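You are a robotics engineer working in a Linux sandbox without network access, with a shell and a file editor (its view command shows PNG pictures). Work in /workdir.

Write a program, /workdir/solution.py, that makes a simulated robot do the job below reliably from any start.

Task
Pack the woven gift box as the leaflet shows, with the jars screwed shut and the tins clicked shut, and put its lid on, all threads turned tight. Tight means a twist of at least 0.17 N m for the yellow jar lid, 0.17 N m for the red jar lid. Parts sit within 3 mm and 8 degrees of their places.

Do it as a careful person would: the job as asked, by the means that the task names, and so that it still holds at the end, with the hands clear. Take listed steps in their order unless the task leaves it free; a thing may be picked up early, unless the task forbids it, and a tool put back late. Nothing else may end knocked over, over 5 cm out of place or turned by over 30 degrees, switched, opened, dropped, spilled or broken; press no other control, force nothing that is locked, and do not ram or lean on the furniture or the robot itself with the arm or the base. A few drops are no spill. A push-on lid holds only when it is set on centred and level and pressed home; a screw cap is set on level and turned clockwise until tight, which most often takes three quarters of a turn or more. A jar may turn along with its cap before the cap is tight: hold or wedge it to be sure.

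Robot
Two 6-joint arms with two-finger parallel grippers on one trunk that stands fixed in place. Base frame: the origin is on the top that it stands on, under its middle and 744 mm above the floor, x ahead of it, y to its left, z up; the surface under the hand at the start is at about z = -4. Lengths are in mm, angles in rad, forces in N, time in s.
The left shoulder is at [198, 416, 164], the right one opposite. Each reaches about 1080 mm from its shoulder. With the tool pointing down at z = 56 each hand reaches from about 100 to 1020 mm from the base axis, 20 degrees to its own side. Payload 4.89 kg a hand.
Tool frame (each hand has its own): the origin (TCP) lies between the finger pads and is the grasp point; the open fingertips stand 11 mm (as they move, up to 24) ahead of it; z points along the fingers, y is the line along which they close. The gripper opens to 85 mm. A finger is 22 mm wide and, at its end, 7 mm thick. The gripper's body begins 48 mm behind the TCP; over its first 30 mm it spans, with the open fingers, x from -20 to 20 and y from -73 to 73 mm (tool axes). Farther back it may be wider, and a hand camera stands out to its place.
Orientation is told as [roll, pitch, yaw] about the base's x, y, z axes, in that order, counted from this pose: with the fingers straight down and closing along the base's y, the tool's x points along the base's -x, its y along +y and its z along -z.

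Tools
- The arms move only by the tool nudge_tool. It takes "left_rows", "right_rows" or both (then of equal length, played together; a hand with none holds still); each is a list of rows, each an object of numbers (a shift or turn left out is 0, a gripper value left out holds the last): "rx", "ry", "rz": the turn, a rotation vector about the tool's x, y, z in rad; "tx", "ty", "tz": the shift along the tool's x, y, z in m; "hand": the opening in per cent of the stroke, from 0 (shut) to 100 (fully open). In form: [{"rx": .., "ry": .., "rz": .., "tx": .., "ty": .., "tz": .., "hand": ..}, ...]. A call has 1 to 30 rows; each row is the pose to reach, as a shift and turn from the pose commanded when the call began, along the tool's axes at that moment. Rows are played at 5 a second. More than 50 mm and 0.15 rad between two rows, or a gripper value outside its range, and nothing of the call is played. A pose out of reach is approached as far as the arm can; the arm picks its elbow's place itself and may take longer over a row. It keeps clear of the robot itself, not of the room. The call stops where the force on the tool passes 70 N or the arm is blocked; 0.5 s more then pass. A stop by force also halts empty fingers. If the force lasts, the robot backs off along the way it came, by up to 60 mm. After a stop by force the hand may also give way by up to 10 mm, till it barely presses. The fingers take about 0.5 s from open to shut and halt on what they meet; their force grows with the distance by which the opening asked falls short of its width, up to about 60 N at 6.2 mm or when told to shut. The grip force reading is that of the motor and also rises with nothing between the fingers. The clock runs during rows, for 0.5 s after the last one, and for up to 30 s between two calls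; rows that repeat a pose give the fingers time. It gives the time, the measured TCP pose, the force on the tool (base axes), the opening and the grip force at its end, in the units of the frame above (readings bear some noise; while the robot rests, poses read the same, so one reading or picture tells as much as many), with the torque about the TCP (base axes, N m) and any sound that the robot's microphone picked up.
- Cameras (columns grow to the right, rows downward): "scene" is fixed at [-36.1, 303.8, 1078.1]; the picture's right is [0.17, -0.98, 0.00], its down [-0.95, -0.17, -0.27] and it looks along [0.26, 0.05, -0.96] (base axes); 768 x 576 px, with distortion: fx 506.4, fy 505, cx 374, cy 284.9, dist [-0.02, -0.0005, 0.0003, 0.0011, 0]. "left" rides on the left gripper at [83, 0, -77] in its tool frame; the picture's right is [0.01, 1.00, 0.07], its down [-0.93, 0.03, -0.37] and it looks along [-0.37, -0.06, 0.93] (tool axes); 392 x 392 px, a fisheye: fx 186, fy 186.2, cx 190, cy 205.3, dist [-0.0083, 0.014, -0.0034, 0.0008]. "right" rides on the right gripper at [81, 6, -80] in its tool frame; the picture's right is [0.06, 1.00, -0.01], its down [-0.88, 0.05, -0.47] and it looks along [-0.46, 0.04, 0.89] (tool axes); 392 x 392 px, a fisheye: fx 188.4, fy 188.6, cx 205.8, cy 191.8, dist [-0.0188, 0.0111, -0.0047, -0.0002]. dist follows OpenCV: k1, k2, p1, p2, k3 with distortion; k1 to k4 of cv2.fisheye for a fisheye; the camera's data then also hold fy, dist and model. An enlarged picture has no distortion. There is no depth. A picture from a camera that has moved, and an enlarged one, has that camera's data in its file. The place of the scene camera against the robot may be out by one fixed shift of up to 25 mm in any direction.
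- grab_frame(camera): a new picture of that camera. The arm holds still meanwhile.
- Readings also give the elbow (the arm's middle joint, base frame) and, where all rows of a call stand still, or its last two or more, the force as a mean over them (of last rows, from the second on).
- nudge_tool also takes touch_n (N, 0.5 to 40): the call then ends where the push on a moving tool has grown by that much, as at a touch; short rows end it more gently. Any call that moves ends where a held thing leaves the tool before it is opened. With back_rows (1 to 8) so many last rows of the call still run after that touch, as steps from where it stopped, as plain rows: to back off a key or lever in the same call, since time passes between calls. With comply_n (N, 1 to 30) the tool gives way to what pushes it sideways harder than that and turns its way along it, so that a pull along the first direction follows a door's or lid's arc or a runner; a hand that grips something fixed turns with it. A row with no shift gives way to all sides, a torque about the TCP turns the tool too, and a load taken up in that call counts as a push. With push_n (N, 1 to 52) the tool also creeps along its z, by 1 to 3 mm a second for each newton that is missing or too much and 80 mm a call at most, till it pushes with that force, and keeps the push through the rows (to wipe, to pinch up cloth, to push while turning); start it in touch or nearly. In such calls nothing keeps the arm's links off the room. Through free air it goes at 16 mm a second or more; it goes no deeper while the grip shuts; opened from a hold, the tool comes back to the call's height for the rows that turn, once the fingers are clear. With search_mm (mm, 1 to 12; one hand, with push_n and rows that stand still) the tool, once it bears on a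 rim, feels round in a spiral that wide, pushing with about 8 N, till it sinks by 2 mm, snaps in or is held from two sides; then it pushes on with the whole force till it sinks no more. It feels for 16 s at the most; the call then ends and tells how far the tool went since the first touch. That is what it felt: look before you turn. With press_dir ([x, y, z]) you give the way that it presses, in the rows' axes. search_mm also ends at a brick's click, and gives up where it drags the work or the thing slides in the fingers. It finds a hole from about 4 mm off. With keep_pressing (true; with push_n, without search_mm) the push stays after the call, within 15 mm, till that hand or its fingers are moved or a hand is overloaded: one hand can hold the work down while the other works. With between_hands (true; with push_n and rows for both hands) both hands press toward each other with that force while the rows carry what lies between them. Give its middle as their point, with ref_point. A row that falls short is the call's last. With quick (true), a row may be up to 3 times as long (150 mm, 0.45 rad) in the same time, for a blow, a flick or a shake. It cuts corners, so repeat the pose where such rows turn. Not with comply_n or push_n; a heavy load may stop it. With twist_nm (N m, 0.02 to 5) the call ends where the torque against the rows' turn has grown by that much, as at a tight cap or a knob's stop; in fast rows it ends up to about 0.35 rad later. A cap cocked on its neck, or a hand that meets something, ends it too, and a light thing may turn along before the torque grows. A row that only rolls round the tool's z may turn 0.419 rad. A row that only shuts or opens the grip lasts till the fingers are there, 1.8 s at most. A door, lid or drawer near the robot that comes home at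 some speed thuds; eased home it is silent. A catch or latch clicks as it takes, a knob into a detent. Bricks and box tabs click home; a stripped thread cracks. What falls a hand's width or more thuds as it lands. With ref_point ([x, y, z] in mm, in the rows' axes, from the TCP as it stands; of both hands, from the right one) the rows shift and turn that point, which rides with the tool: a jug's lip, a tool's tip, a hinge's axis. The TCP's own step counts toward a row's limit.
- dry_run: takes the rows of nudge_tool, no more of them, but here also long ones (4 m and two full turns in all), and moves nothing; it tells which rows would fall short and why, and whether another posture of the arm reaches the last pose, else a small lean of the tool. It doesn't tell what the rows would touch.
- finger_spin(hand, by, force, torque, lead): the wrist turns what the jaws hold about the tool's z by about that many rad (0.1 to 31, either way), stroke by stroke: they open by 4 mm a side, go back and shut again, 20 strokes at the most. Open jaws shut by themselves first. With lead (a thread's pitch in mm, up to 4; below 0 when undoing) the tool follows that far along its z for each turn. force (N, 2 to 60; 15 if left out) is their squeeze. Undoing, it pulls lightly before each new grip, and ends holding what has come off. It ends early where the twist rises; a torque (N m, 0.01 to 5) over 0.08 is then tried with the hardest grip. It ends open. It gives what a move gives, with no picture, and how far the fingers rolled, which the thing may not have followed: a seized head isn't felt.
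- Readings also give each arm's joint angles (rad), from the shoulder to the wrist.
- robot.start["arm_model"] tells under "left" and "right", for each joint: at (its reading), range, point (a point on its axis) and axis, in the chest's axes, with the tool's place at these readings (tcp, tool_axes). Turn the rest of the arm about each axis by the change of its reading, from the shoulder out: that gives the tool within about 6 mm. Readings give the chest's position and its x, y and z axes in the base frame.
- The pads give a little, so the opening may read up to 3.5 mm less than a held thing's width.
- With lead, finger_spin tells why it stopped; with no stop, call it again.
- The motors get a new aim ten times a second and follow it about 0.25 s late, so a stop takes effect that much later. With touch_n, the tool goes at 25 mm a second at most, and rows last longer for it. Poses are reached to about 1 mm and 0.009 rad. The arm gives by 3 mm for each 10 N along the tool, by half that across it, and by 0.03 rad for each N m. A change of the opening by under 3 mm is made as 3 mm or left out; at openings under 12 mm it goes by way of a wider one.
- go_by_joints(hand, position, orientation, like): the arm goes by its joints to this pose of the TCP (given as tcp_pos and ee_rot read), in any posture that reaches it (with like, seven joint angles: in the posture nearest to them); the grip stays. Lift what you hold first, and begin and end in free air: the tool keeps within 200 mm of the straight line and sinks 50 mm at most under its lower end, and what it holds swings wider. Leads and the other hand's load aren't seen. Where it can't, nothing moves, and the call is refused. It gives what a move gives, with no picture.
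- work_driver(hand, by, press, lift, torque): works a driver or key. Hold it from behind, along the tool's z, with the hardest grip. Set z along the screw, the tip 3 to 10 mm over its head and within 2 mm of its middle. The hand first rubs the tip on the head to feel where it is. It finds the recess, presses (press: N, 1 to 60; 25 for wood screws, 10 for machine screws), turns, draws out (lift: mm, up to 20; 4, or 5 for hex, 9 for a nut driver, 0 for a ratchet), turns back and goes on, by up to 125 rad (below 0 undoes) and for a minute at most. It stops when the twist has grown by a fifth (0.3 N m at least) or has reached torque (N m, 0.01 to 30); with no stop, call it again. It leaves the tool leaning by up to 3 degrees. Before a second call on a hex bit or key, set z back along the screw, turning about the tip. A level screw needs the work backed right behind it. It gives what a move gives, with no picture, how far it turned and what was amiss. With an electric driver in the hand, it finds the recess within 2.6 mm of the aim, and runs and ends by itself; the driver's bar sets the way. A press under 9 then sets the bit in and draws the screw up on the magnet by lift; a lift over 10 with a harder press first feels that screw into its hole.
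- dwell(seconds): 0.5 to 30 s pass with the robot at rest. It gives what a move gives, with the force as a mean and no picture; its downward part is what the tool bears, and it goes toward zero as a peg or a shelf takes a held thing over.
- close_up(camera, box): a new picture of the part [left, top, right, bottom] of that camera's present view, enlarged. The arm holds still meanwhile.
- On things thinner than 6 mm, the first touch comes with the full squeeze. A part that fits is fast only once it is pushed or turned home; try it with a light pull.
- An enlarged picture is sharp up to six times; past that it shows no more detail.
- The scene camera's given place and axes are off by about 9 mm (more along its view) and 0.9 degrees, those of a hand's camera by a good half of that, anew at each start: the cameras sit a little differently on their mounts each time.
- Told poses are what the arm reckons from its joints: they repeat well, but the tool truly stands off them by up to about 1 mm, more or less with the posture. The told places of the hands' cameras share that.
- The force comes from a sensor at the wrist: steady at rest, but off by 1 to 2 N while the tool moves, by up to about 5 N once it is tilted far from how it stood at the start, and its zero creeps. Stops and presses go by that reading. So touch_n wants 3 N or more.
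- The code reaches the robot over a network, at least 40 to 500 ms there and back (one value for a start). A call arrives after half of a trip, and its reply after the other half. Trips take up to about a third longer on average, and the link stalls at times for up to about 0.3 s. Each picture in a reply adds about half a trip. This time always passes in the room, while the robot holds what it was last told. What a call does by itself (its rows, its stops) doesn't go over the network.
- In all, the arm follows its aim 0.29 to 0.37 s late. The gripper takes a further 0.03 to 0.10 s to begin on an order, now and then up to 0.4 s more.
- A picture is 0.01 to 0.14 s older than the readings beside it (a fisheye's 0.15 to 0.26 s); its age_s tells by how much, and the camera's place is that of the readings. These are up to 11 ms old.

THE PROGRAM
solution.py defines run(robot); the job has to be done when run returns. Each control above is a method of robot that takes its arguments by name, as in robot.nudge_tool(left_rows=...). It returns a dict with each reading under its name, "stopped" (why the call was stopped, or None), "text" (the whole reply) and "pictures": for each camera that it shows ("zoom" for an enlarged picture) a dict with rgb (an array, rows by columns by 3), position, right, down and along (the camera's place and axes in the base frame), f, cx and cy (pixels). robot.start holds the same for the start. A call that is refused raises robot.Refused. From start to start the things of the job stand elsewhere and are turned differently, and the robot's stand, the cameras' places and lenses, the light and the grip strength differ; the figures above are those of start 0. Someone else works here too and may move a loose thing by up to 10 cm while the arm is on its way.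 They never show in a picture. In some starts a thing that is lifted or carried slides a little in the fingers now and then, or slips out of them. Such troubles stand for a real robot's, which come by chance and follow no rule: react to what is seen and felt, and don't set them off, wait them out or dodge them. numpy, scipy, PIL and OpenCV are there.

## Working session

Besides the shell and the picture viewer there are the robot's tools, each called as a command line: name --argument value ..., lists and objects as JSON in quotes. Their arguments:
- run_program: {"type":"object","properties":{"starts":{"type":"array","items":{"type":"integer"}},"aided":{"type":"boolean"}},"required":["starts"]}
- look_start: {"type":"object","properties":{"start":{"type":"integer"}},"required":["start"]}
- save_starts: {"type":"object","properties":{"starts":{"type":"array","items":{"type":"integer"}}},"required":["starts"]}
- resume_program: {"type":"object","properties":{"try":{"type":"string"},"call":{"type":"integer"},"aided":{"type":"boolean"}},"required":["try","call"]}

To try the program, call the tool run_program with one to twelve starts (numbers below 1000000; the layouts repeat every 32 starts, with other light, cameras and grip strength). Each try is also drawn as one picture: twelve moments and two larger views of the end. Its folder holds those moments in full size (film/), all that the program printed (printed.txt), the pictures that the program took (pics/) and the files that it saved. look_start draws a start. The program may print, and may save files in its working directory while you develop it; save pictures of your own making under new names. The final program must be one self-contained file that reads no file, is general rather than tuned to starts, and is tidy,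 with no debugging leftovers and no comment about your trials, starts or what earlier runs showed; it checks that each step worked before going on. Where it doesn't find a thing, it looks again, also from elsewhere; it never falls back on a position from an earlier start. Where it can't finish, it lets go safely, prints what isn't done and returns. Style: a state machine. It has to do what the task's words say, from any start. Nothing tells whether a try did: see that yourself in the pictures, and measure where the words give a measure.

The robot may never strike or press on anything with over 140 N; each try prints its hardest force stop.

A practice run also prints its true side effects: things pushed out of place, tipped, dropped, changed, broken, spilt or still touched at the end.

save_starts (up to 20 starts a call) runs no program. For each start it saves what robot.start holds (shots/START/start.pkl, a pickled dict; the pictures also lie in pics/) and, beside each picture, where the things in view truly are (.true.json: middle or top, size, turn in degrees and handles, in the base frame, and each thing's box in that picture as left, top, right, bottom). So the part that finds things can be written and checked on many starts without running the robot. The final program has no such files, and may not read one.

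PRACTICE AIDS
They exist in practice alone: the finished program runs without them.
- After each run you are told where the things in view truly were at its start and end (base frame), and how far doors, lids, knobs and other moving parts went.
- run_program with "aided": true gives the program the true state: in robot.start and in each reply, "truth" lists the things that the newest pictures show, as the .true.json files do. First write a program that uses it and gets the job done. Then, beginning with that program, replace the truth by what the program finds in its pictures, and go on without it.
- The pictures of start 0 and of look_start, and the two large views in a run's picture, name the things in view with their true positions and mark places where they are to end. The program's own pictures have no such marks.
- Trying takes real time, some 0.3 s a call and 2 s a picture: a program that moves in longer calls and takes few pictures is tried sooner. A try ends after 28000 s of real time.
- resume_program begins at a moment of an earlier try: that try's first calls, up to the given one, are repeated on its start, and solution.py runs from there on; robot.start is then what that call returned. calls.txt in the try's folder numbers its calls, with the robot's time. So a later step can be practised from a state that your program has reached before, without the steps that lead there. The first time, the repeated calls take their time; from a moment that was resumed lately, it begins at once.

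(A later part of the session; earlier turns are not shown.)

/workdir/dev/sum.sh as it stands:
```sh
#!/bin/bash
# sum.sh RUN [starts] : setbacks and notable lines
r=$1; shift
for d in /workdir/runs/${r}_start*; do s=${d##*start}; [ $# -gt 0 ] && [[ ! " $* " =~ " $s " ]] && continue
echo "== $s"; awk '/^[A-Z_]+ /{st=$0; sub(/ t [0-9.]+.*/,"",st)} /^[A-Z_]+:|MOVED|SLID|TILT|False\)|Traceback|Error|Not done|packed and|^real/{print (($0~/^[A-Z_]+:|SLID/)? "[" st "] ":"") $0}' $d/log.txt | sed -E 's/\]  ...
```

run_program --starts '[221,224,202,204,205,209,219,223,201,215,216,199]'

```text
start 221: the program ran to its end; ended at 1326 s after 599 calls; force stops 0; side effects: none; picture: runs/031_start221/film.png
truly, at the start (base frame, mm): woven gift box middle [259.0, 68.0, 16.0], turned -89.0 degrees; woven lid middle [371.0, -151.0, 33.0], turned -92.0 degrees; long divider middle [440.0, 69.0, 17.0], turned 92.0 degrees; short divider middle [371.0, 67.0, 17.0], turned 92.0 degrees; short divider middle [405.0, 68.0, 17.0], turned 92.0 degrees; yellow turmeric jar middle [136.0, -192.0, 27.0], turned -16.0 degrees; red ginger jar middle [292.0, 247.0, 27.0], turned -91.0 degrees; green fingerroot tin middle [165.0, 228.0, 27.0], turned 68.0 degrees; blue galangal tin middle [273.0, 394.0, 27.0], turned -44.0 degrees; white tea carton middle [239.0, -92.0, 29.0], turned 47.0 degrees; purple tea carton middle [121.0, 5.0, 29.0], turned -173.0 degrees; yellow jar lid middle [458.0, 355.0, -2.0], turned 144.0 degrees; red jar lid middle [364.0, 165.0, -2.0], turned -172.0 degrees; green tin lid middle [127.0, 124.0, -2.0], turned -23.0 degrees; blue tin lid middle [-41.0, 315.0, -2.0], turned -177.0 degrees; leaflet middle [567.0, 69.0, 126.0],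 turned -87.0 degrees
truly, at the end (base frame, mm): woven gift box middle [260.0, 67.0, 16.0], turned -90.0 degrees; woven lid middle [260.0, 68.0, 68.0], turned -90.0 degrees; long divider middle [259.0, 67.0, 17.0], turned 90.0 degrees; short divider middle [260.0, 96.0, 17.0], turned 180.0 degrees; short divider middle [259.0, 38.0, 17.0], turned 180.0 degrees; yellow turmeric jar middle [230.0, 125.0, 32.0], turned -19.0 degrees; red ginger jar middle [231.0, 10.0, 32.0], turned -116.0 degrees; green fingerroot tin middle [289.0, 126.0, 32.0], turned 83.0 degrees; blue galangal tin middle [288.0, 9.0, 32.0], turned 16.0 degrees; white tea carton middle [231.0, 68.0, 34.0], turned 90.0 degrees; purple tea carton middle [288.0, 67.0, 34.0], turned 90.0 degrees; yellow jar lid middle [230.0, 125.0, 64.0], turned -41.0 degrees; red jar lid middle [231.0, 10.0, 64.0], turned -134.0 degrees; green tin lid middle [289.0, 126.0, 64.0], turned -23.0 degrees; hopper middle [432.0, -526.0, 10.0], turned -101.0 degrees; cone burr middle [349.0, -426.0, 8.0], turned -94.0 degrees
truly, parts that move: yellow key slides from 0 (shut) to 2 (open) mm: -0 at the start, -0 to -0 on the way, -0 at the end

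start 224: the program ran to its end; ended at 1401 s after 750 calls; force stops 0; side effects: none; picture: runs/031_start224/film.png
truly, at the start (base frame, mm): woven gift box middle [352.0, 468.0, 22.0], turned -94.0 degrees; woven lid middle [409.0, 223.0, 40.0], turned -113.0 degrees; long divider middle [532.0, 500.0, 23.0], turned 97.0 degrees; short divider middle [446.0, 476.0, 18.0], turned 94.0 degrees; short divider middle [497.0, 496.0, 23.0], turned 97.0 degrees; yellow turmeric jar middle [551.0, 818.0, 33.0], turned -80.0 degrees; red ginger jar middle [205.0, 407.0, 33.0], turned -174.0 degrees; green fingerroot tin middle [157.0, 753.0, 33.0], turned 148.0 degrees; blue galangal tin middle [149.0, 588.0, 33.0], turned 19.0 degrees; white tea carton middle [238.0, 136.0, 35.0], turned 104.0 degrees; yellow jar lid middle [434.0, 870.0, 4.0], turned -114.0 degrees; red jar lid middle [233.0, 615.0, 4.0], turned 148.0 degrees; green tin lid middle [474.0, 683.0, 4.0], turned -93.0 degrees; blue tin lid middle [400.0, 703.0, 4.0], turned 153.0 degrees; cone burr middle [363.0, 23.0, 15.0], turned -92.0 degrees; brass collar middle [415.0, -22.0, 6.0], turned -124.0 degrees
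truly, at the end (base frame, mm): woven gift box middle [353.0, 469.0, 22.0], turned -95.0 degrees; woven lid middle [352.0, 468.0, 75.0], turned -96.0 degrees; long divider middle [353.0, 469.0, 23.0], turned 85.0 degrees; short divider middle [351.0, 440.0, 23.0], turned 174.0 degrees; short divider middle [356.0, 499.0, 23.0], turned 174.0 degrees; yellow turmeric jar middle [329.0, 530.0, 39.0], turned -94.0 degrees; red ginger jar middle [318.0, 412.0, 39.0], turned -79.0 degrees; green fingerroot tin middle [388.0, 525.0, 39.0], turned 169.0 degrees; blue galangal tin middle [377.0, 407.0, 39.0], turned 136.0 degrees; purple tea carton middle [323.0, 470.0, 40.0], turned 86.0 degrees; white tea carton middle [382.0, 466.0, 40.0], turned 86.0 degrees; yellow jar lid middle [329.0, 530.0, 72.0], turned -3.0 degrees; red jar lid middle [318.0, 412.0, 72.0], turned -6.0 degrees; green tin lid middle [388.0, 525.0, 71.0], turned -99.0 degrees; blue tin lid middle [377.0, 407.0, 71.0], turned -135.0 degrees; leaflet middle [669.0, 488.0, 134.0], turned -94.0 degrees

start 202: the program ran to its end; ended at 1363 s after 645 calls; force stops 0; side effects: none; picture: runs/031_start202/film.png
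truly, at the start (base frame, mm): woven gift box middle [290.0, 59.0, 22.0], turned 32.0 degrees; woven lid middle [471.0, -242.0, 39.0], turned 101.0 degrees; long divider middle [500.0, 84.0, 23.0], turned 95.0 degrees; short divider middle [432.0, 78.0, 23.0], turned 95.0 degrees; short divider middle [466.0, 81.0, 23.0], turned 95.0 degrees; yellow turmeric jar middle [191.0, 467.0, 33.0], turned 144.0 degrees; red ginger jar middle [210.0, -225.0, 33.0], turned 77.0 degrees; green fingerroot tin middle [284.0, 354.0, 33.0], turned 56.0 degrees; blue galangal tin middle [267.0, 257.0, 33.0], turned 4.0 degrees; white tea carton middle [370.0, 220.0, 34.0], turned -154.0 degrees; purple tea carton middle [289.0, -124.0, 34.0], turned 159.0 degrees; yellow jar lid middle [455.0, 381.0, 4.0], turned -177.0 degrees; red jar lid middle [471.0, 268.0, 4.0], turned -153.0 degrees; green tin lid middle [378.0, 296.0, 4.0], turned 89.0 degrees; blue tin lid middle [114.0, 159.0, 4.0], turned 106.0 degrees; leaflet middle [634.0, 97.0, 129.0], turned -89.0 degrees
truly, at the end (base frame, mm): woven gift box middle [289.0, 60.0, 22.0], turned 31.0 degrees; woven lid middle [288.0, 60.0, 73.0], turned -149.0 degrees; long divider middle [289.0, 60.0, 23.0], turned -149.0 degrees; short divider middle [314.0, 75.0, 23.0], turned 121.0 degrees; short divider middle [264.0, 45.0, 23.0], turned 121.0 degrees; yellow turmeric jar middle [323.0, 113.0, 38.0], turned 79.0 degrees; red ginger jar middle [225.0, 56.0, 38.0], turned 127.0 degrees; green fingerroot tin middle [353.0, 65.0, 38.0], turned 19.0 degrees; blue galangal tin middle [255.0, 6.0, 38.0], turned -70.0 degrees; white tea carton middle [274.0, 85.0, 39.0], turned -59.0 degrees; purple tea carton middle [303.0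, 35.0, 39.0], turned 121.0 degrees; yellow jar lid middle [323.0, 113.0, 70.0], turned 79.0 degrees; red jar lid middle [225.0, 56.0, 70.0], turned -114.0 degrees; green tin lid middle [353.0, 66.0, 71.0], turned 104.0 degrees; blue tin lid middle [255.0, 6.0, 70.0], turned 63.0 degrees; hopper middle [496.0, -468.0, 17.0], turned -118.0 degrees

start 204: the program ran to its end; ended at 1500 s after 675 calls; force stops 0; side effects: none; picture: runs/031_start204/film.png
truly, at the start (base frame, mm): woven gift box middle [310.0, 225.0, 17.0], turned -88.0 degrees; woven lid middle [305.0, -12.0, 35.0], turned -81.0 degrees; long divider middle [480.0, 259.0, 18.0], turned 86.0 degrees; short divider middle [392.0, 262.0, 13.0], turned -93.0 degrees; short divider middle [445.0, 262.0, 18.0], turned 86.0 degrees; yellow turmeric jar middle [455.0, -46.0, 29.0], turned -75.0 degrees; red ginger jar middle [176.0, 359.0, 29.0], turned 29.0 degrees; green fingerroot tin middle [311.0, 396.0, 29.0], turned -105.0 degrees; blue galangal tin middle [255.0, 468.0, 29.0], turned 146.0 degrees; white tea carton middle [115.0, 49.0, 30.0], turned 54.0 degrees; purple tea carton middle [189.0, 174.0, 30.0], turned -85.0 degrees; yellow jar lid middle [144.0, 592.0, -1.0], turned 149.0 degrees; red jar lid middle [256.0, 558.0, -1.0], turned 59.0 degrees; green tin lid middle [440.0, 466.0, -1.0], turned 18.0 degrees; blue tin lid middle [437.0, 625.0, -1.0], turned 170.0 degrees; pouch middle [144.0, 939.0, 10.0]
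truly, at the end (base frame, mm): woven gift box middle [309.0, 228.0, 17.0], turned -88.0 degrees; woven lid middle [308.0, 229.0, 70.0], turned -88.0 degrees; long divider middle [309.0, 228.0, 18.0], turned 92.0 degrees; short divider middle [310.0, 199.0, 18.0], turned -178.0 degrees; short divider middle [308.0, 258.0, 18.0], turned -178.0 degrees; yellow turmeric jar middle [278.0, 286.0, 34.0], turned -5.0 degrees; red ginger jar middle [281.0, 169.0, 34.0], turned 175.0 degrees; green fingerroot tin middle [337.0, 289.0, 34.0], turned 152.0 degrees; blue galangal tin middle [340.0, 171.0, 34.0], turned 27.0 degrees; white tea carton middle [280.0, 227.0, 35.0], turned 92.0 degrees; purple tea carton middle [338.0, 229.0, 35.0], turned 2.0 degrees; yellow jar lid middle [278.0, 286.0, 67.0], turned 28.0 degrees; red jar lid middle [281.0, 169.0, 67.0], turned 55.0 degrees; green tin lid middle [337.0, 289.0, 67.0], turned 125.0 degrees; blue tin lid middle [340.0, 171.0, 67.0], turned 96.0 degrees; leaflet middle [620.0, -506.0, 117.0], turned -89.0 degrees

start 205: the program ran to its end; ended at 1461 s after 648 calls; force stops 0; side effects: none; picture: runs/031_start205/film.png
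truly, at the start (base frame, mm): woven gift box middle [219.0, 133.0, 23.0], turned 0.0 degrees; woven lid middle [423.0, -128.0, 41.0], turned -88.0 degrees; long divider middle [456.0, 105.0, 24.0], turned 97.0 degrees; short divider middle [386.0, 97.0, 24.0], turned 97.0 degrees; short divider middle [421.0, 101.0, 24.0], turned 97.0 degrees; yellow turmeric jar middle [400.0, 286.0, 35.0], turned 132.0 degrees; red ginger jar middle [90.0, -43.0, 35.0], turned 78.0 degrees; green fingerroot tin middle [386.0, 351.0, 35.0], turned -107.0 degrees; blue galangal tin middle [301.0, 290.0, 35.0], turned -107.0 degrees; purple tea carton middle [192.0, -101.0, 36.0], turned -92.0 degrees; white tea carton middle [431.0, 477.0, 36.0], turned -153.0 degrees; yellow jar lid middle [259.0, 365.0, 5.0], turned -167.0 degrees; red jar lid middle [89.0, 300.0, 5.0], turned 102.0 degrees; green tin lid middle [221.0, 270.0, 5.0], turned 90.0 degrees; blue tin lid middle [209.0, 538.0, 5.0], turned 124.0 degrees; slotted holder middle [421.0, 101.0, 7.0], turned -83.0 degrees
truly, at the end (base frame, mm): woven gift box middle [218.0, 134.0, 23.0], turned -1.0 degrees; woven lid middle [219.0, 133.0, 76.0], turned -2.0 degrees; long divider middle [218.0, 134.0, 24.0], turned 179.0 degrees; short divider middle [189.0, 134.0, 24.0], turned 88.0 degrees; short divider middle [248.0, 133.0, 24.0], turned 89.0 degrees; yellow turmeric jar middle [159.0, 106.0, 40.0], turned -157.0 degrees; red ginger jar middle [276.0, 104.0, 40.0], turned 21.0 degrees; green fingerroot tin middle [161.0, 164.0, 40.0], turned 147.0 degrees; blue galangal tin middle [278.0, 162.0, 40.0], turned 148.0 degrees; purple tea carton middle [218.0, 105.0, 41.0], turned -2.0 degrees; white tea carton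 middle [220.0, 163.0, 41.0], turned -92.0 degrees; yellow jar lid middle [159.0, 106.0, 73.0], turned 122.0 degrees; red jar lid middle [276.0, 104.0, 73.0], turned 162.0 degrees; green tin lid middle [161.0, 164.0, 73.0], turned 74.0 degrees; blue tin lid middle [278.0, 162.0, 73.0], turned 18.0 degrees; leaflet middle [626.0, -593.0, 126.0], turned -88.0 degrees
truly, parts that move: yellow key slides from 0 (shut) to 2 (open) mm: -0 at the start, -0 to -0 on the way, -0 at the end

start 209: the program ran to its end; ended at 1295 s after 684 calls; force stops 0; side effects: none; picture: runs/031_start209/film.png
truly, at the start (base frame, mm): woven gift box middle [256.0, 48.0, 20.0], turned -78.0 degrees; woven lid middle [442.0, -137.0, 37.0], turned 103.0 degrees; long divider middle [486.0, 240.0, 21.0], turned 98.0 degrees; short divider middle [418.0, 230.0, 21.0], turned -81.0 degrees; short divider middle [452.0, 235.0, 21.0], turned -81.0 degrees; yellow turmeric jar middle [186.0, 369.0, 31.0], turned -49.0 degrees; red ginger jar middle [236.0, -314.0, 31.0], turned -6.0 degrees; green fingerroot tin middle [246.0, 201.0, 31.0], turned -30.0 degrees; blue galangal tin middle [344.0, 352.0, 31.0], turned -106.0 degrees; white tea carton middle [440.0, 446.0, 32.0], turned 26.0 degrees; purple tea carton middle [315.0, -144.0, 32.0], turned 90.0 degrees; yellow jar lid middle [309.0, 275.0, 2.0], turned 25.0 degrees; red jar lid middle [308.0, 432.0, 2.0], turned 6.0 degrees; green tin lid middle [170.0, 472.0, 2.0], turned -86.0 degrees; blue tin lid middle [119.0, 223.0, 2.0], turned 168.0 degrees; leaflet middle [628.0, 134.0, 125.0], turned -85.0 degrees
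truly, at the end (base frame, mm): woven gift box middle [257.0, 50.0, 20.0], turned -78.0 degrees; woven lid middle [257.0, 50.0, 71.0], turned 101.0 degrees; long divider middle [257.0, 50.0, 21.0], turned 102.0 degrees; short divider middle [264.0, 22.0, 21.0], turned 12.0 degrees; short divider middle [251.0, 78.0, 21.0], turned 12.0 degrees; yellow turmeric jar middle [217.0, 100.0, 36.0], turned -18.0 degrees; red ginger jar middle [240.0, -12.0, 36.0], turned 47.0 degrees; green fingerroot tin middle [274.0, 113.0, 36.0], turned -18.0 degrees; blue galangal tin middle [297.0, -1.0, 36.0], turned -19.0 degrees; purple tea carton middle [286.0, 55.0, 37.0], turned 101.0 degrees; yellow jar lid middle [217.0, 100.0, 68.0], turned 14.0 degrees; red jar lid middle [240.0, -12.0, 68.0], turned -117.0 degrees; green tin lid middle [274.0, 113.0, 68.0], turned -73.0 degrees; blue tin lid middle [297.0, -1.0, 68.0], turned 119.0 degrees; hopper middle [514.0, -471.0, 16.0], turned -100.0 degrees; brass collar middle [499.0, -354.0, 4.0], turned -52.0 degrees
truly, parts that move: yellow key slides from 0 (shut) to 2 (open) mm: -0 at the start, -0 to -0 on the way, -0 at the end

start 219: the program ran to its end; ended at 1273 s after 638 calls; force stops 0; side effects: none; picture: runs/031_start219/film.png
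truly, at the start (base frame, mm): woven gift box middle [176.0, 92.0, 26.0], turned -173.0 degrees; woven lid middle [425.0, -169.0, 45.0], turned -94.0 degrees; long divider middle [477.0, 129.0, 27.0], turned 82.0 degrees; short divider middle [405.0, 140.0, 27.0], turned 82.0 degrees; short divider middle [441.0, 135.0, 27.0], turned 82.0 degrees; yellow turmeric jar middle [346.0, 389.0, 38.0], turned 154.0 degrees; red ginger jar middle [119.0, -115.0, 38.0], turned -148.0 degrees; green fingerroot tin middle [447.0, 508.0, 38.0], turned 0.0 degrees; blue galangal tin middle [214.0, 309.0, 38.0], turned 85.0 degrees; white tea carton middle [251.0, -179.0, 40.0], turned 36.0 degrees; purple tea carton middle [321.0, 173.0, 40.0], turned -100.0 degrees; yellow jar lid middle [355.0, 308.0, 8.0], turned -96.0 degrees; red jar lid middle [299.0, 516.0, 8.0], turned 74.0 degrees; green tin lid middle [158.0, 493.0, 8.0], turned 26.0 degrees; blue tin lid middle [111.0, 272.0, 8.0], turned 141.0 degrees; leaflet middle [611.0, 122.0, 122.0], turned -89.0 degrees
truly, at the end (base frame, mm): woven gift box middle [174.0, 92.0, 26.0], turned -173.0 degrees; woven lid middle [175.0, 92.0, 81.0], turned 7.0 degrees; long divider middle [174.0, 93.0, 27.0], turned -173.0 degrees; short divider middle [144.0, 89.0, 27.0], turned -84.0 degrees; short divider middle [205.0, 96.0, 27.0], turned 97.0 degrees; yellow turmeric jar middle [231.0, 130.0, 44.0], turned 139.0 degrees; red ginger jar middle [108.0, 116.0, 44.0], turned -148.0 degrees; blue galangal tin middle [117.0, 55.0, 44.0], turned -43.0 degrees; white tea carton middle [170.0, 122.0, 45.0], turned 7.0 degrees; purple tea carton middle [178.0, 61.0, 45.0], turned -173.0 degrees; yellow jar lid middle [231.0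, 130.0, 78.0], turned -172.0 degrees; blue tin lid middle [117.0, 55.0, 78.0], turned -167.0 degrees; leaflet middle [611.0, 122.0, 122.0], turned -89.0 degrees; powder box middle [257.0, -475.0, 19.0], turned -55.0 degrees

start 223: the program ran to its end; ended at 1307 s after 578 calls; force stops 0; side effects: none; picture: runs/031_start223/film.png
truly, at the start (base frame, mm): woven gift box middle [261.0, 28.0, 20.0], turned -87.0 degrees; woven lid middle [337.0, -155.0, 36.0], turned 7.0 degrees; long divider middle [419.0, 154.0, 21.0], turned 108.0 degrees; short divider middle [333.0, 120.0, 16.0], turned 111.0 degrees; short divider middle [388.0, 144.0, 21.0], turned 108.0 degrees; yellow turmeric jar middle [295.0, 381.0, 30.0], turned 48.0 degrees; red ginger jar middle [451.0, 337.0, 30.0], turned 123.0 degrees; green fingerroot tin middle [201.0, -134.0, 30.0], turned -45.0 degrees; blue galangal tin middle [285.0, 263.0, 30.0], turned 3.0 degrees; white tea carton middle [268.0, 183.0, 32.0], turned 53.0 degrees; purple tea carton middle [132.0, 77.0, 32.0], turned -23.0 degrees; yellow jar lid middle [101.0, 303.0, 3.0], turned -119.0 degrees; red jar lid middle [179.0, 226.0, 3.0], turned 78.0 degrees; green tin lid middle [305.0, 438.0, 3.0], turned -59.0 degrees; blue tin lid middle [211.0, 398.0, 3.0], turned -3.0 degrees; leaflet middle [567.0, 73.0, 132.0], turned -86.0 degrees
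truly, at the end (base frame, mm): woven gift box middle [262.0, 29.0, 20.0], turned -88.0 degrees; woven lid middle [262.0, 29.0, 69.0], turned 92.0 degrees; long divider middle [262.0, 29.0, 21.0], turned 92.0 degrees; short divider middle [261.0, 56.0, 21.0], turned -178.0 degrees; short divider middle [263.0, 1.0, 21.0], turned -178.0 degrees; yellow turmeric jar middle [233.0, 82.0, 35.0], turned 12.0 degrees; red ginger jar middle [238.0, -26.0, 35.0], turned 103.0 degrees; green fingerroot tin middle [288.0, 86.0, 35.0], turned -58.0 degrees; blue galangal tin middle [292.0, -25.0, 35.0], turned -9.0 degrees; white tea carton middle [234.0, 28.0, 37.0], turned 2.0 degrees; purple tea carton middle [289.0, 29.0, 37.0], turned 2.0 degrees; yellow jar lid middle [233.0, 82.0, 66.0], turned 58.0 degrees; red jar lid middle [238.0, -26.0, 66.0], turned 87.0 degrees; green tin lid middle [288.0, 86.0, 66.0], turned 3.0 degrees; blue tin lid middle [292.0, -25.0, 66.0], turned 120.0 degrees; yellow key middle [92.0, 925.0, 29.0], slid to -0.0 (shut 0.0, open 2.0)
truly, parts that move: yellow key slides from 0 (shut) to 2 (open) mm: -0 at the start, -0 to -0 on the way, -0 at the end

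start 201: the program ran to its end; ended at 1399 s after 646 calls; force stops 0; side effects: none; picture: runs/031_start201/film.png
truly, at the start (base frame, mm): woven gift box middle [290.0, 68.0, 23.0], turned -97.0 degrees; woven lid middle [369.0, -144.0, 39.0], turned -96.0 degrees; long divider middle [474.0, 137.0, 19.0], turned 90.0 degrees; short divider middle [393.0, 151.0, 24.0], turned 87.0 degrees; short divider middle [425.0, 149.0, 24.0], turned 87.0 degrees; yellow turmeric jar middle [10.0, 272.0, 34.0], turned -125.0 degrees; red ginger jar middle [498.0, 365.0, 34.0], turned -108.0 degrees; green fingerroot tin middle [278.0, 313.0, 34.0], turned 132.0 degrees; blue galangal tin middle [214.0, 437.0, 34.0], turned -117.0 degrees; purple tea carton middle [95.0, 23.0, 35.0], turned 54.0 degrees; white tea carton middle [160.0, -145.0, 35.0], turned 30.0 degrees; yellow jar lid middle [410.0, 297.0, 6.0], turned -180.0 degrees; red jar lid middle [357.0, 504.0, 6.0], turned 176.0 degrees; green tin lid middle [156.0, 227.0, 6.0], turned 86.0 degrees; blue tin lid middle [261.0, 216.0, 6.0], turned 157.0 degrees; leaflet middle [604.0, 121.0, 131.0], turned -87.0 degrees
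truly, at the end (base frame, mm): woven gift box middle [290.0, 68.0, 23.0], turned -97.0 degrees; woven lid middle [291.0, 69.0, 72.0], turned -97.0 degrees; long divider middle [291.0, 69.0, 24.0], turned 83.0 degrees; short divider middle [287.0, 42.0, 24.0], turned 173.0 degrees; short divider middle [294.0, 95.0, 24.0], turned 173.0 degrees; yellow turmeric jar middle [269.0, 125.0, 38.0], turned 72.0 degrees; red ginger jar middle [256.0, 18.0, 38.0], turned -49.0 degrees; green fingerroot tin middle [324.0, 119.0, 38.0], turned -160.0 degrees; blue galangal tin middle [312.0, 11.0, 38.0], turned -49.0 degrees; purple tea carton middle [263.0, 72.0, 40.0], turned 83.0 degrees; white tea carton middle [318.0, 66.0, 40.0], turned 83.0 degrees; yellow jar lid middle [269.0, 125.0, 69.0], turned 97.0 degrees; blue tin lid middle [312.0, 11.0, 69.0], turned 60.0 degrees; pouch middle [101.0, 796.0, 18.0]; hopper middle [473.0, -445.0, 19.0], turned -97.0 degrees; leaflet middle [631.0, -630.0, 131.0], turned -87.0 degrees

start 215: the program ran to its end; ended at 1155 s after 586 calls; force stops 0; side effects: none; picture: runs/031_start215/film.png
truly, at the start (base frame, mm): woven gift box middle [313.0, -4.0, 21.0], turned -81.0 degrees; woven lid middle [490.0, -232.0, 38.0], turned 176.0 degrees; long divider middle [469.0, 102.0, 22.0], turned 106.0 degrees; short divider middle [385.0, 77.0, 17.0], turned 99.0 degrees; short divider middle [437.0, 93.0, 22.0], turned 106.0 degrees; yellow turmeric jar middle [278.0, -178.0, 32.0], turned -117.0 degrees; red ginger jar middle [297.0, 305.0, 32.0], turned -43.0 degrees; green fingerroot tin middle [113.0, 161.0, 32.0], turned 38.0 degrees; blue galangal tin middle [485.0, 412.0, 32.0], turned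 56.0 degrees; purple tea carton middle [198.0, 424.0, 33.0], turned -12.0 degrees; white tea carton middle [169.0, -36.0, 33.0], turned -138.0 degrees; yellow jar lid middle [389.0, 354.0, 4.0], turned 68.0 degrees; red jar lid middle [298.0, 209.0, 4.0], turned -136.0 degrees; green tin lid middle [423.0, 428.0, 4.0], turned -173.0 degrees; blue tin lid middle [374.0, 287.0, 4.0], turned -175.0 degrees; leaflet middle [612.0, 55.0, 123.0], turned -89.0 degrees
truly, at the end (base frame, mm): woven gift box middle [316.0, -2.0, 21.0], turned -81.0 degrees; woven lid middle [317.0, -1.0, 71.0], turned 99.0 degrees; long divider middle [316.0, -2.0, 22.0], turned 99.0 degrees; short divider middle [311.0, 26.0, 22.0], turned 9.0 degrees; short divider middle [320.0, -29.0, 22.0], turned 9.0 degrees; yellow turmeric jar middle [278.0, 49.0, 37.0], turned -114.0 degrees; red ginger jar middle [298.0, -61.0, 37.0], turned -135.0 degrees; purple tea carton middle [289.0, -6.0, 38.0], turned 99.0 degrees; white tea carton middle [343.0, 3.0, 38.0], turned -171.0 degrees; yellow jar lid middle [278.0, 49.0, 68.0], turned 139.0 degrees; red jar lid middle [298.0, -61.0, 68.0], turned -93.0 degrees; green tin lid middle [335.0, 58.0, 69.0], turned 121.0 degrees; blue tin lid middle [353.0, -53.0, 68.0], turned 119.0 degrees; hopper middle [438.0, -528.0, 16.0], turned -92.0 degrees; brass collar middle [428.0, -359.0, 6.0], turned -121.0 degrees; cone burr middle [353.0, -376.0, 14.0], turned -124.0 degrees
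truly, parts that move: yellow key slides from 0 (shut) to 2 (open) mm: -0 at the start, -0 to -0 on the way, -0 at the end

start 216: the program ran to its end; ended at 1307 s after 599 calls; force stops 0; side effects: none; picture: runs/031_start216/film.png
truly, at the start (base frame, mm): woven gift box middle [326.0, 90.0, 23.0], turned -91.0 degrees; woven lid middle [386.0, -246.0, 40.0], turned -92.0 degrees; long divider middle [495.0, -13.0, 24.0], turned 93.0 degrees; short divider middle [427.0, -17.0, 24.0], turned 93.0 degrees; short divider middle [461.0, -15.0, 24.0], turned 93.0 degrees; yellow turmeric jar middle [469.0, 382.0, 34.0], turned 17.0 degrees; red ginger jar middle [205.0, -159.0, 34.0], turned -83.0 degrees; green fingerroot tin middle [303.0, 266.0, 34.0], turned -143.0 degrees; blue galangal tin middle [238.0, 352.0, 34.0], turned 169.0 degrees; white tea carton middle [350.0, 444.0, 35.0], turned 21.0 degrees; purple tea carton middle [158.0, 23.0, 35.0], turned -161.0 degrees; yellow jar lid middle [182.0, 160.0, 6.0], turned -15.0 degrees; red jar lid middle [46.0, 155.0, 6.0], turned 89.0 degrees; green tin lid middle [421.0, 266.0, 6.0], turned -81.0 degrees; blue tin lid middle [222.0, 413.0, 6.0], turned 105.0 degrees; leaflet middle [636.0, 76.0, 130.0], turned -86.0 degrees
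truly, at the end (base frame, mm): woven gift box middle [326.0, 89.0, 23.0], turned -92.0 degrees; woven lid middle [327.0, 88.0, 74.0], turned -91.0 degrees; long divider middle [326.0, 89.0, 24.0], turned 88.0 degrees; short divider middle [325.0, 61.0, 24.0], turned 178.0 degrees; short divider middle [326.0, 117.0, 24.0], turned 179.0 degrees; yellow turmeric jar middle [299.0, 146.0, 39.0], turned 29.0 degrees; red ginger jar middle [296.0, 33.0, 39.0], turned -94.0 degrees; green fingerroot tin middle [356.0, 146.0, 39.0], turned -55.0 degrees; blue galangal tin middle [353.0, 31.0, 39.0], turned 137.0 degrees; white tea carton middle [298.0, 90.0, 40.0], turned -1.0 degrees; purple tea carton middle [354.0, 88.0, 40.0], turned -92.0 degrees; yellow jar lid middle [299.0, 146.0, 71.0], turned 86.0 degrees; red jar lid middle [296.0, 33.0, 71.0], turned 118.0 degrees; green tin lid middle [356.0, 146.0, 70.0], turned 7.0 degrees; brass collar middle [521.0, -402.0, 7.0], turned -28.0 degrees; hopper middle [442.0, -530.0, 21.0], turned -95.0 degrees
truly, parts that move: yellow key slides from 0 (shut) to 2 (open) mm: -0 at the start, -0 to -0 on the way, -0 at the end

start 199: the program ran to its end; ended at 1289 s after 678 calls; force stops 0; side effects: none; picture: runs/031_start199/film.png
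truly, at the start (base frame, mm): woven gift box middle [286.0, 31.0, 16.0], turned -93.0 degrees; woven lid middle [291.0, -288.0, 32.0], turned 8.0 degrees; long divider middle [449.0, 66.0, 16.0], turned 95.0 degrees; short divider middle [385.0, 60.0, 17.0], turned 95.0 degrees; short divider middle [417.0, 63.0, 17.0], turned 95.0 degrees; yellow turmeric jar middle [175.0, -48.0, 26.0], turned 19.0 degrees; red ginger jar middle [331.0, 194.0, 26.0], turned 98.0 degrees; green fingerroot tin middle [48.0, 111.0, 26.0], turned -7.0 degrees; blue galangal tin middle [289.0, -107.0, 26.0], turned -33.0 degrees; white tea carton middle [441.0, -116.0, 27.0], turned -130.0 degrees; purple tea carton middle [525.0, 288.0, 27.0], turned 47.0 degrees; yellow jar lid middle [327.0, 389.0, -1.0], turned 3.0 degrees; red jar lid middle [159.0, 301.0, -1.0], turned 49.0 degrees; green tin lid middle [355.0, 291.0, -1.0], turned 29.0 degrees; blue tin lid middle [279.0, 257.0, -1.0], turned -53.0 degrees; leaflet middle [610.0, 21.0, 120.0], turned -90.0 degrees
truly, at the end (base frame, mm): woven gift box middle [285.0, 34.0, 16.0], turned -93.0 degrees; woven lid middle [286.0, 33.0, 64.0], turned 87.0 degrees; long divider middle [284.0, 34.0, 16.0], turned 87.0 degrees; short divider middle [286.0, 61.0, 16.0], turned 177.0 degrees; short divider middle [283.0, 7.0, 16.0], turned 177.0 degrees; yellow turmeric jar middle [261.0, 89.0, 31.0], turned -24.0 degrees; red ginger jar middle [256.0, -19.0, 31.0], turned 70.0 degrees; green fingerroot tin middle [314.0, 87.0, 31.0], turned 67.0 degrees; blue galangal tin middle [310.0, -22.0, 31.0], turned 155.0 degrees; white tea carton middle [258.0, 36.0, 32.0], turned 179.0 degrees; yellow jar lid middle [261.0, 89.0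, 61.0], turned -122.0 degrees; green tin lid middle [314.0, 87.0, 60.0], turned -12.0 degrees; blue tin lid middle [310.0, -22.0, 60.0], turned -70.0 degrees; hopper middle [485.0, -510.0, 14.0], turned -97.0 degrees; brass collar middle [465.0, -409.0, 1.0], turned -113.0 degrees; cone burr middle [353.0, -410.0, 11.0], turned -54.0 degrees
truly, parts that move: yellow key slides from 0 (shut) to 2 (open) mm: -0 at the start, -0 to -0 on the way, -0 at the end
```

```bash
cd /workdir; W=150 dev/sum.sh 031 | grep -v "^real"
```

```text
== 199
[CARRY blue tin left # 284] it slipped out of the fingers
[GRASP blue tin left # 287] the blue tin is not where it was last seen
[GRASP blue tin left # 315] the fingers do not hold the blue tin
[GRASP blue tin right # 327] the blue tin is not where it was last seen
[GRASP blue tin right # 343] the blue tin is the other way up
[PUT_ASIDE red lid left # 447] it slipped out of the fingers
[CARRY green lid left # 507]    grip w 39.0/39.6 F 57 first [-0.1  0.0  0.7] sup 0.88 SLID [ 0.0  0.0 -1.9]
The box is packed and its lid is on.
== 201
[PUT_ASIDE yellow jar left # 184] the left arm fell short of [183.0 129.0  79.0] (the rows fell short)
   => [('green tin', [1.75, -0.65, 0.0], False)]
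The box is packed and its lid is on.
== 202
[CARRY first short divider right # 119] it slipped out of the fingers
[CARRY green tin right # 263] it slipped out of the fingers
[GRASP green tin right # 266] the green tin is not where it was last seen
[CARRY yellow lid right # 373]    grip w 41.3/41.3 F 35 first [-0.1 -0.0 -0.4] sup 0.91 SLID [0.0 0.0 4.2]
   => [('yellow jar', [2.52, 0.67, 0.0], False)]
The box is packed and its lid is on.
== 204
   => [('green tin', [2.9, 0.06, 0.0], False)]
The box is packed and its lid is on.
== 205
   => [('yellow jar', [0.36, -0.33, 0.0], True), ('red jar', [1.78, -0.33, 0.0], False), ('green tin', [0.79, -0.08, 0.0], True), ('blue tin', [0.38, 
The box is packed and its lid is on.
== 209
   => [('yellow jar', [3.25, -0.29, 0.0], False)]
   => [('red jar', [2.0, -0.36, 0.0], False)]
   => [('green tin', [4.62, -0.18, 0.0], False)]
   => [('blue tin', [2.51, -0.66, 0.0], False)]
The box is packed and its lid is on.
== 215
[FASTEN red lid left # 345] the push did not take (None)
   => [('red jar', [2.43, 0.47, 0.0], False)]
The box is packed and its lid is on.
== 216
[SLOT_IN long divider right # 94]    felt dz -3.8 SLID
[GRASP blue tin left # 279] the left arm fell short of [238.0 352.0  99.0] (the rows fell short)
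[CARRY yellow lid right # 325]    grip w 40.3/40.8 F 46 first [-0.7 -0.0  0.7] sup 0.93 SLID [ 0.0  0.0 -6.3]
The box is packed and its lid is on.
== 219
[SLOT_IN long divider right # 96]    felt dz -3.6 SLID
[SLOT_IN second short divider right # 161] the divider did not touch the box's rim
[GRASP blue tin left # 295] the fingers met something at the blue tin
The box is packed and its lid is on.
== 221
   => [('red jar', [1.79, 0.84, 0.0], False)]
[GRASP white carton right # 518] the white carton is not where it was last seen
The box is packed and its lid is on.
== 223
The box is packed and its lid is on.
== 224
[SLOT_IN long divider left # 91]    felt dz -3.4 SLID
[GRASP blue tin left # 259] the fingers met something at the blue tin
[GRASP blue tin left # 267] the left arm fell short of [100.0 657.0 152.0] (the rows fell short)
   => [('yellow jar', [1.8, -0.28, 0.0], False)]
[CARRY red lid left # 385]    grip w 42.4/42.5 F 49 first [-0.4  0.0  0.2] sup 0.51 SLID [ 6.8  0.0 11.2]
[FASTEN red lid left # 400] the red lid is not where it was last seen
[SEARCH red lid left # 405] the red lid is not where it was last seen
[PUT_ASIDE red lid left # 434] the left arm fell short of [ 51.0 297.0 104.0] (the rows fell short)
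   ...x1
[GRASP red lid left # 442] the red lid is the other way up
[GRASP red lid left # 473] the red lid is not where it was last seen
   => [('red jar', [5.47, 0.06, 0.0], False)]
   => [('green tin', [3.86, 0.23, 0.0], False)]
The box is packed and its lid is on.
```

```bash
cd /workdir && wc -l dev/src/*.py && cat dev/build.sh && ls
```

```text
   151 dev/src/10_head.py
   545 dev/src/20_arms.py
   197 dev/src/30_camera.py
   148 dev/src/40_edges.py
   253 dev/src/50_things.py
   138 dev/src/60_finder.py
   309 dev/src/70_bench.py
   182 dev/src/80_grasps.py
   217 dev/src/85_hold.py
   298 dev/src/90_packer.py
  2438 total
#!/bin/bash
# build.sh [extra files...] -> solution.py
cd /workdir; cat dev/src/*.py "$@" > solution.py; python3 -m py_compile solution.py && wc -l solution.py
__pycache__
dev
pics
runs
shots
solution.py
start0
v
```

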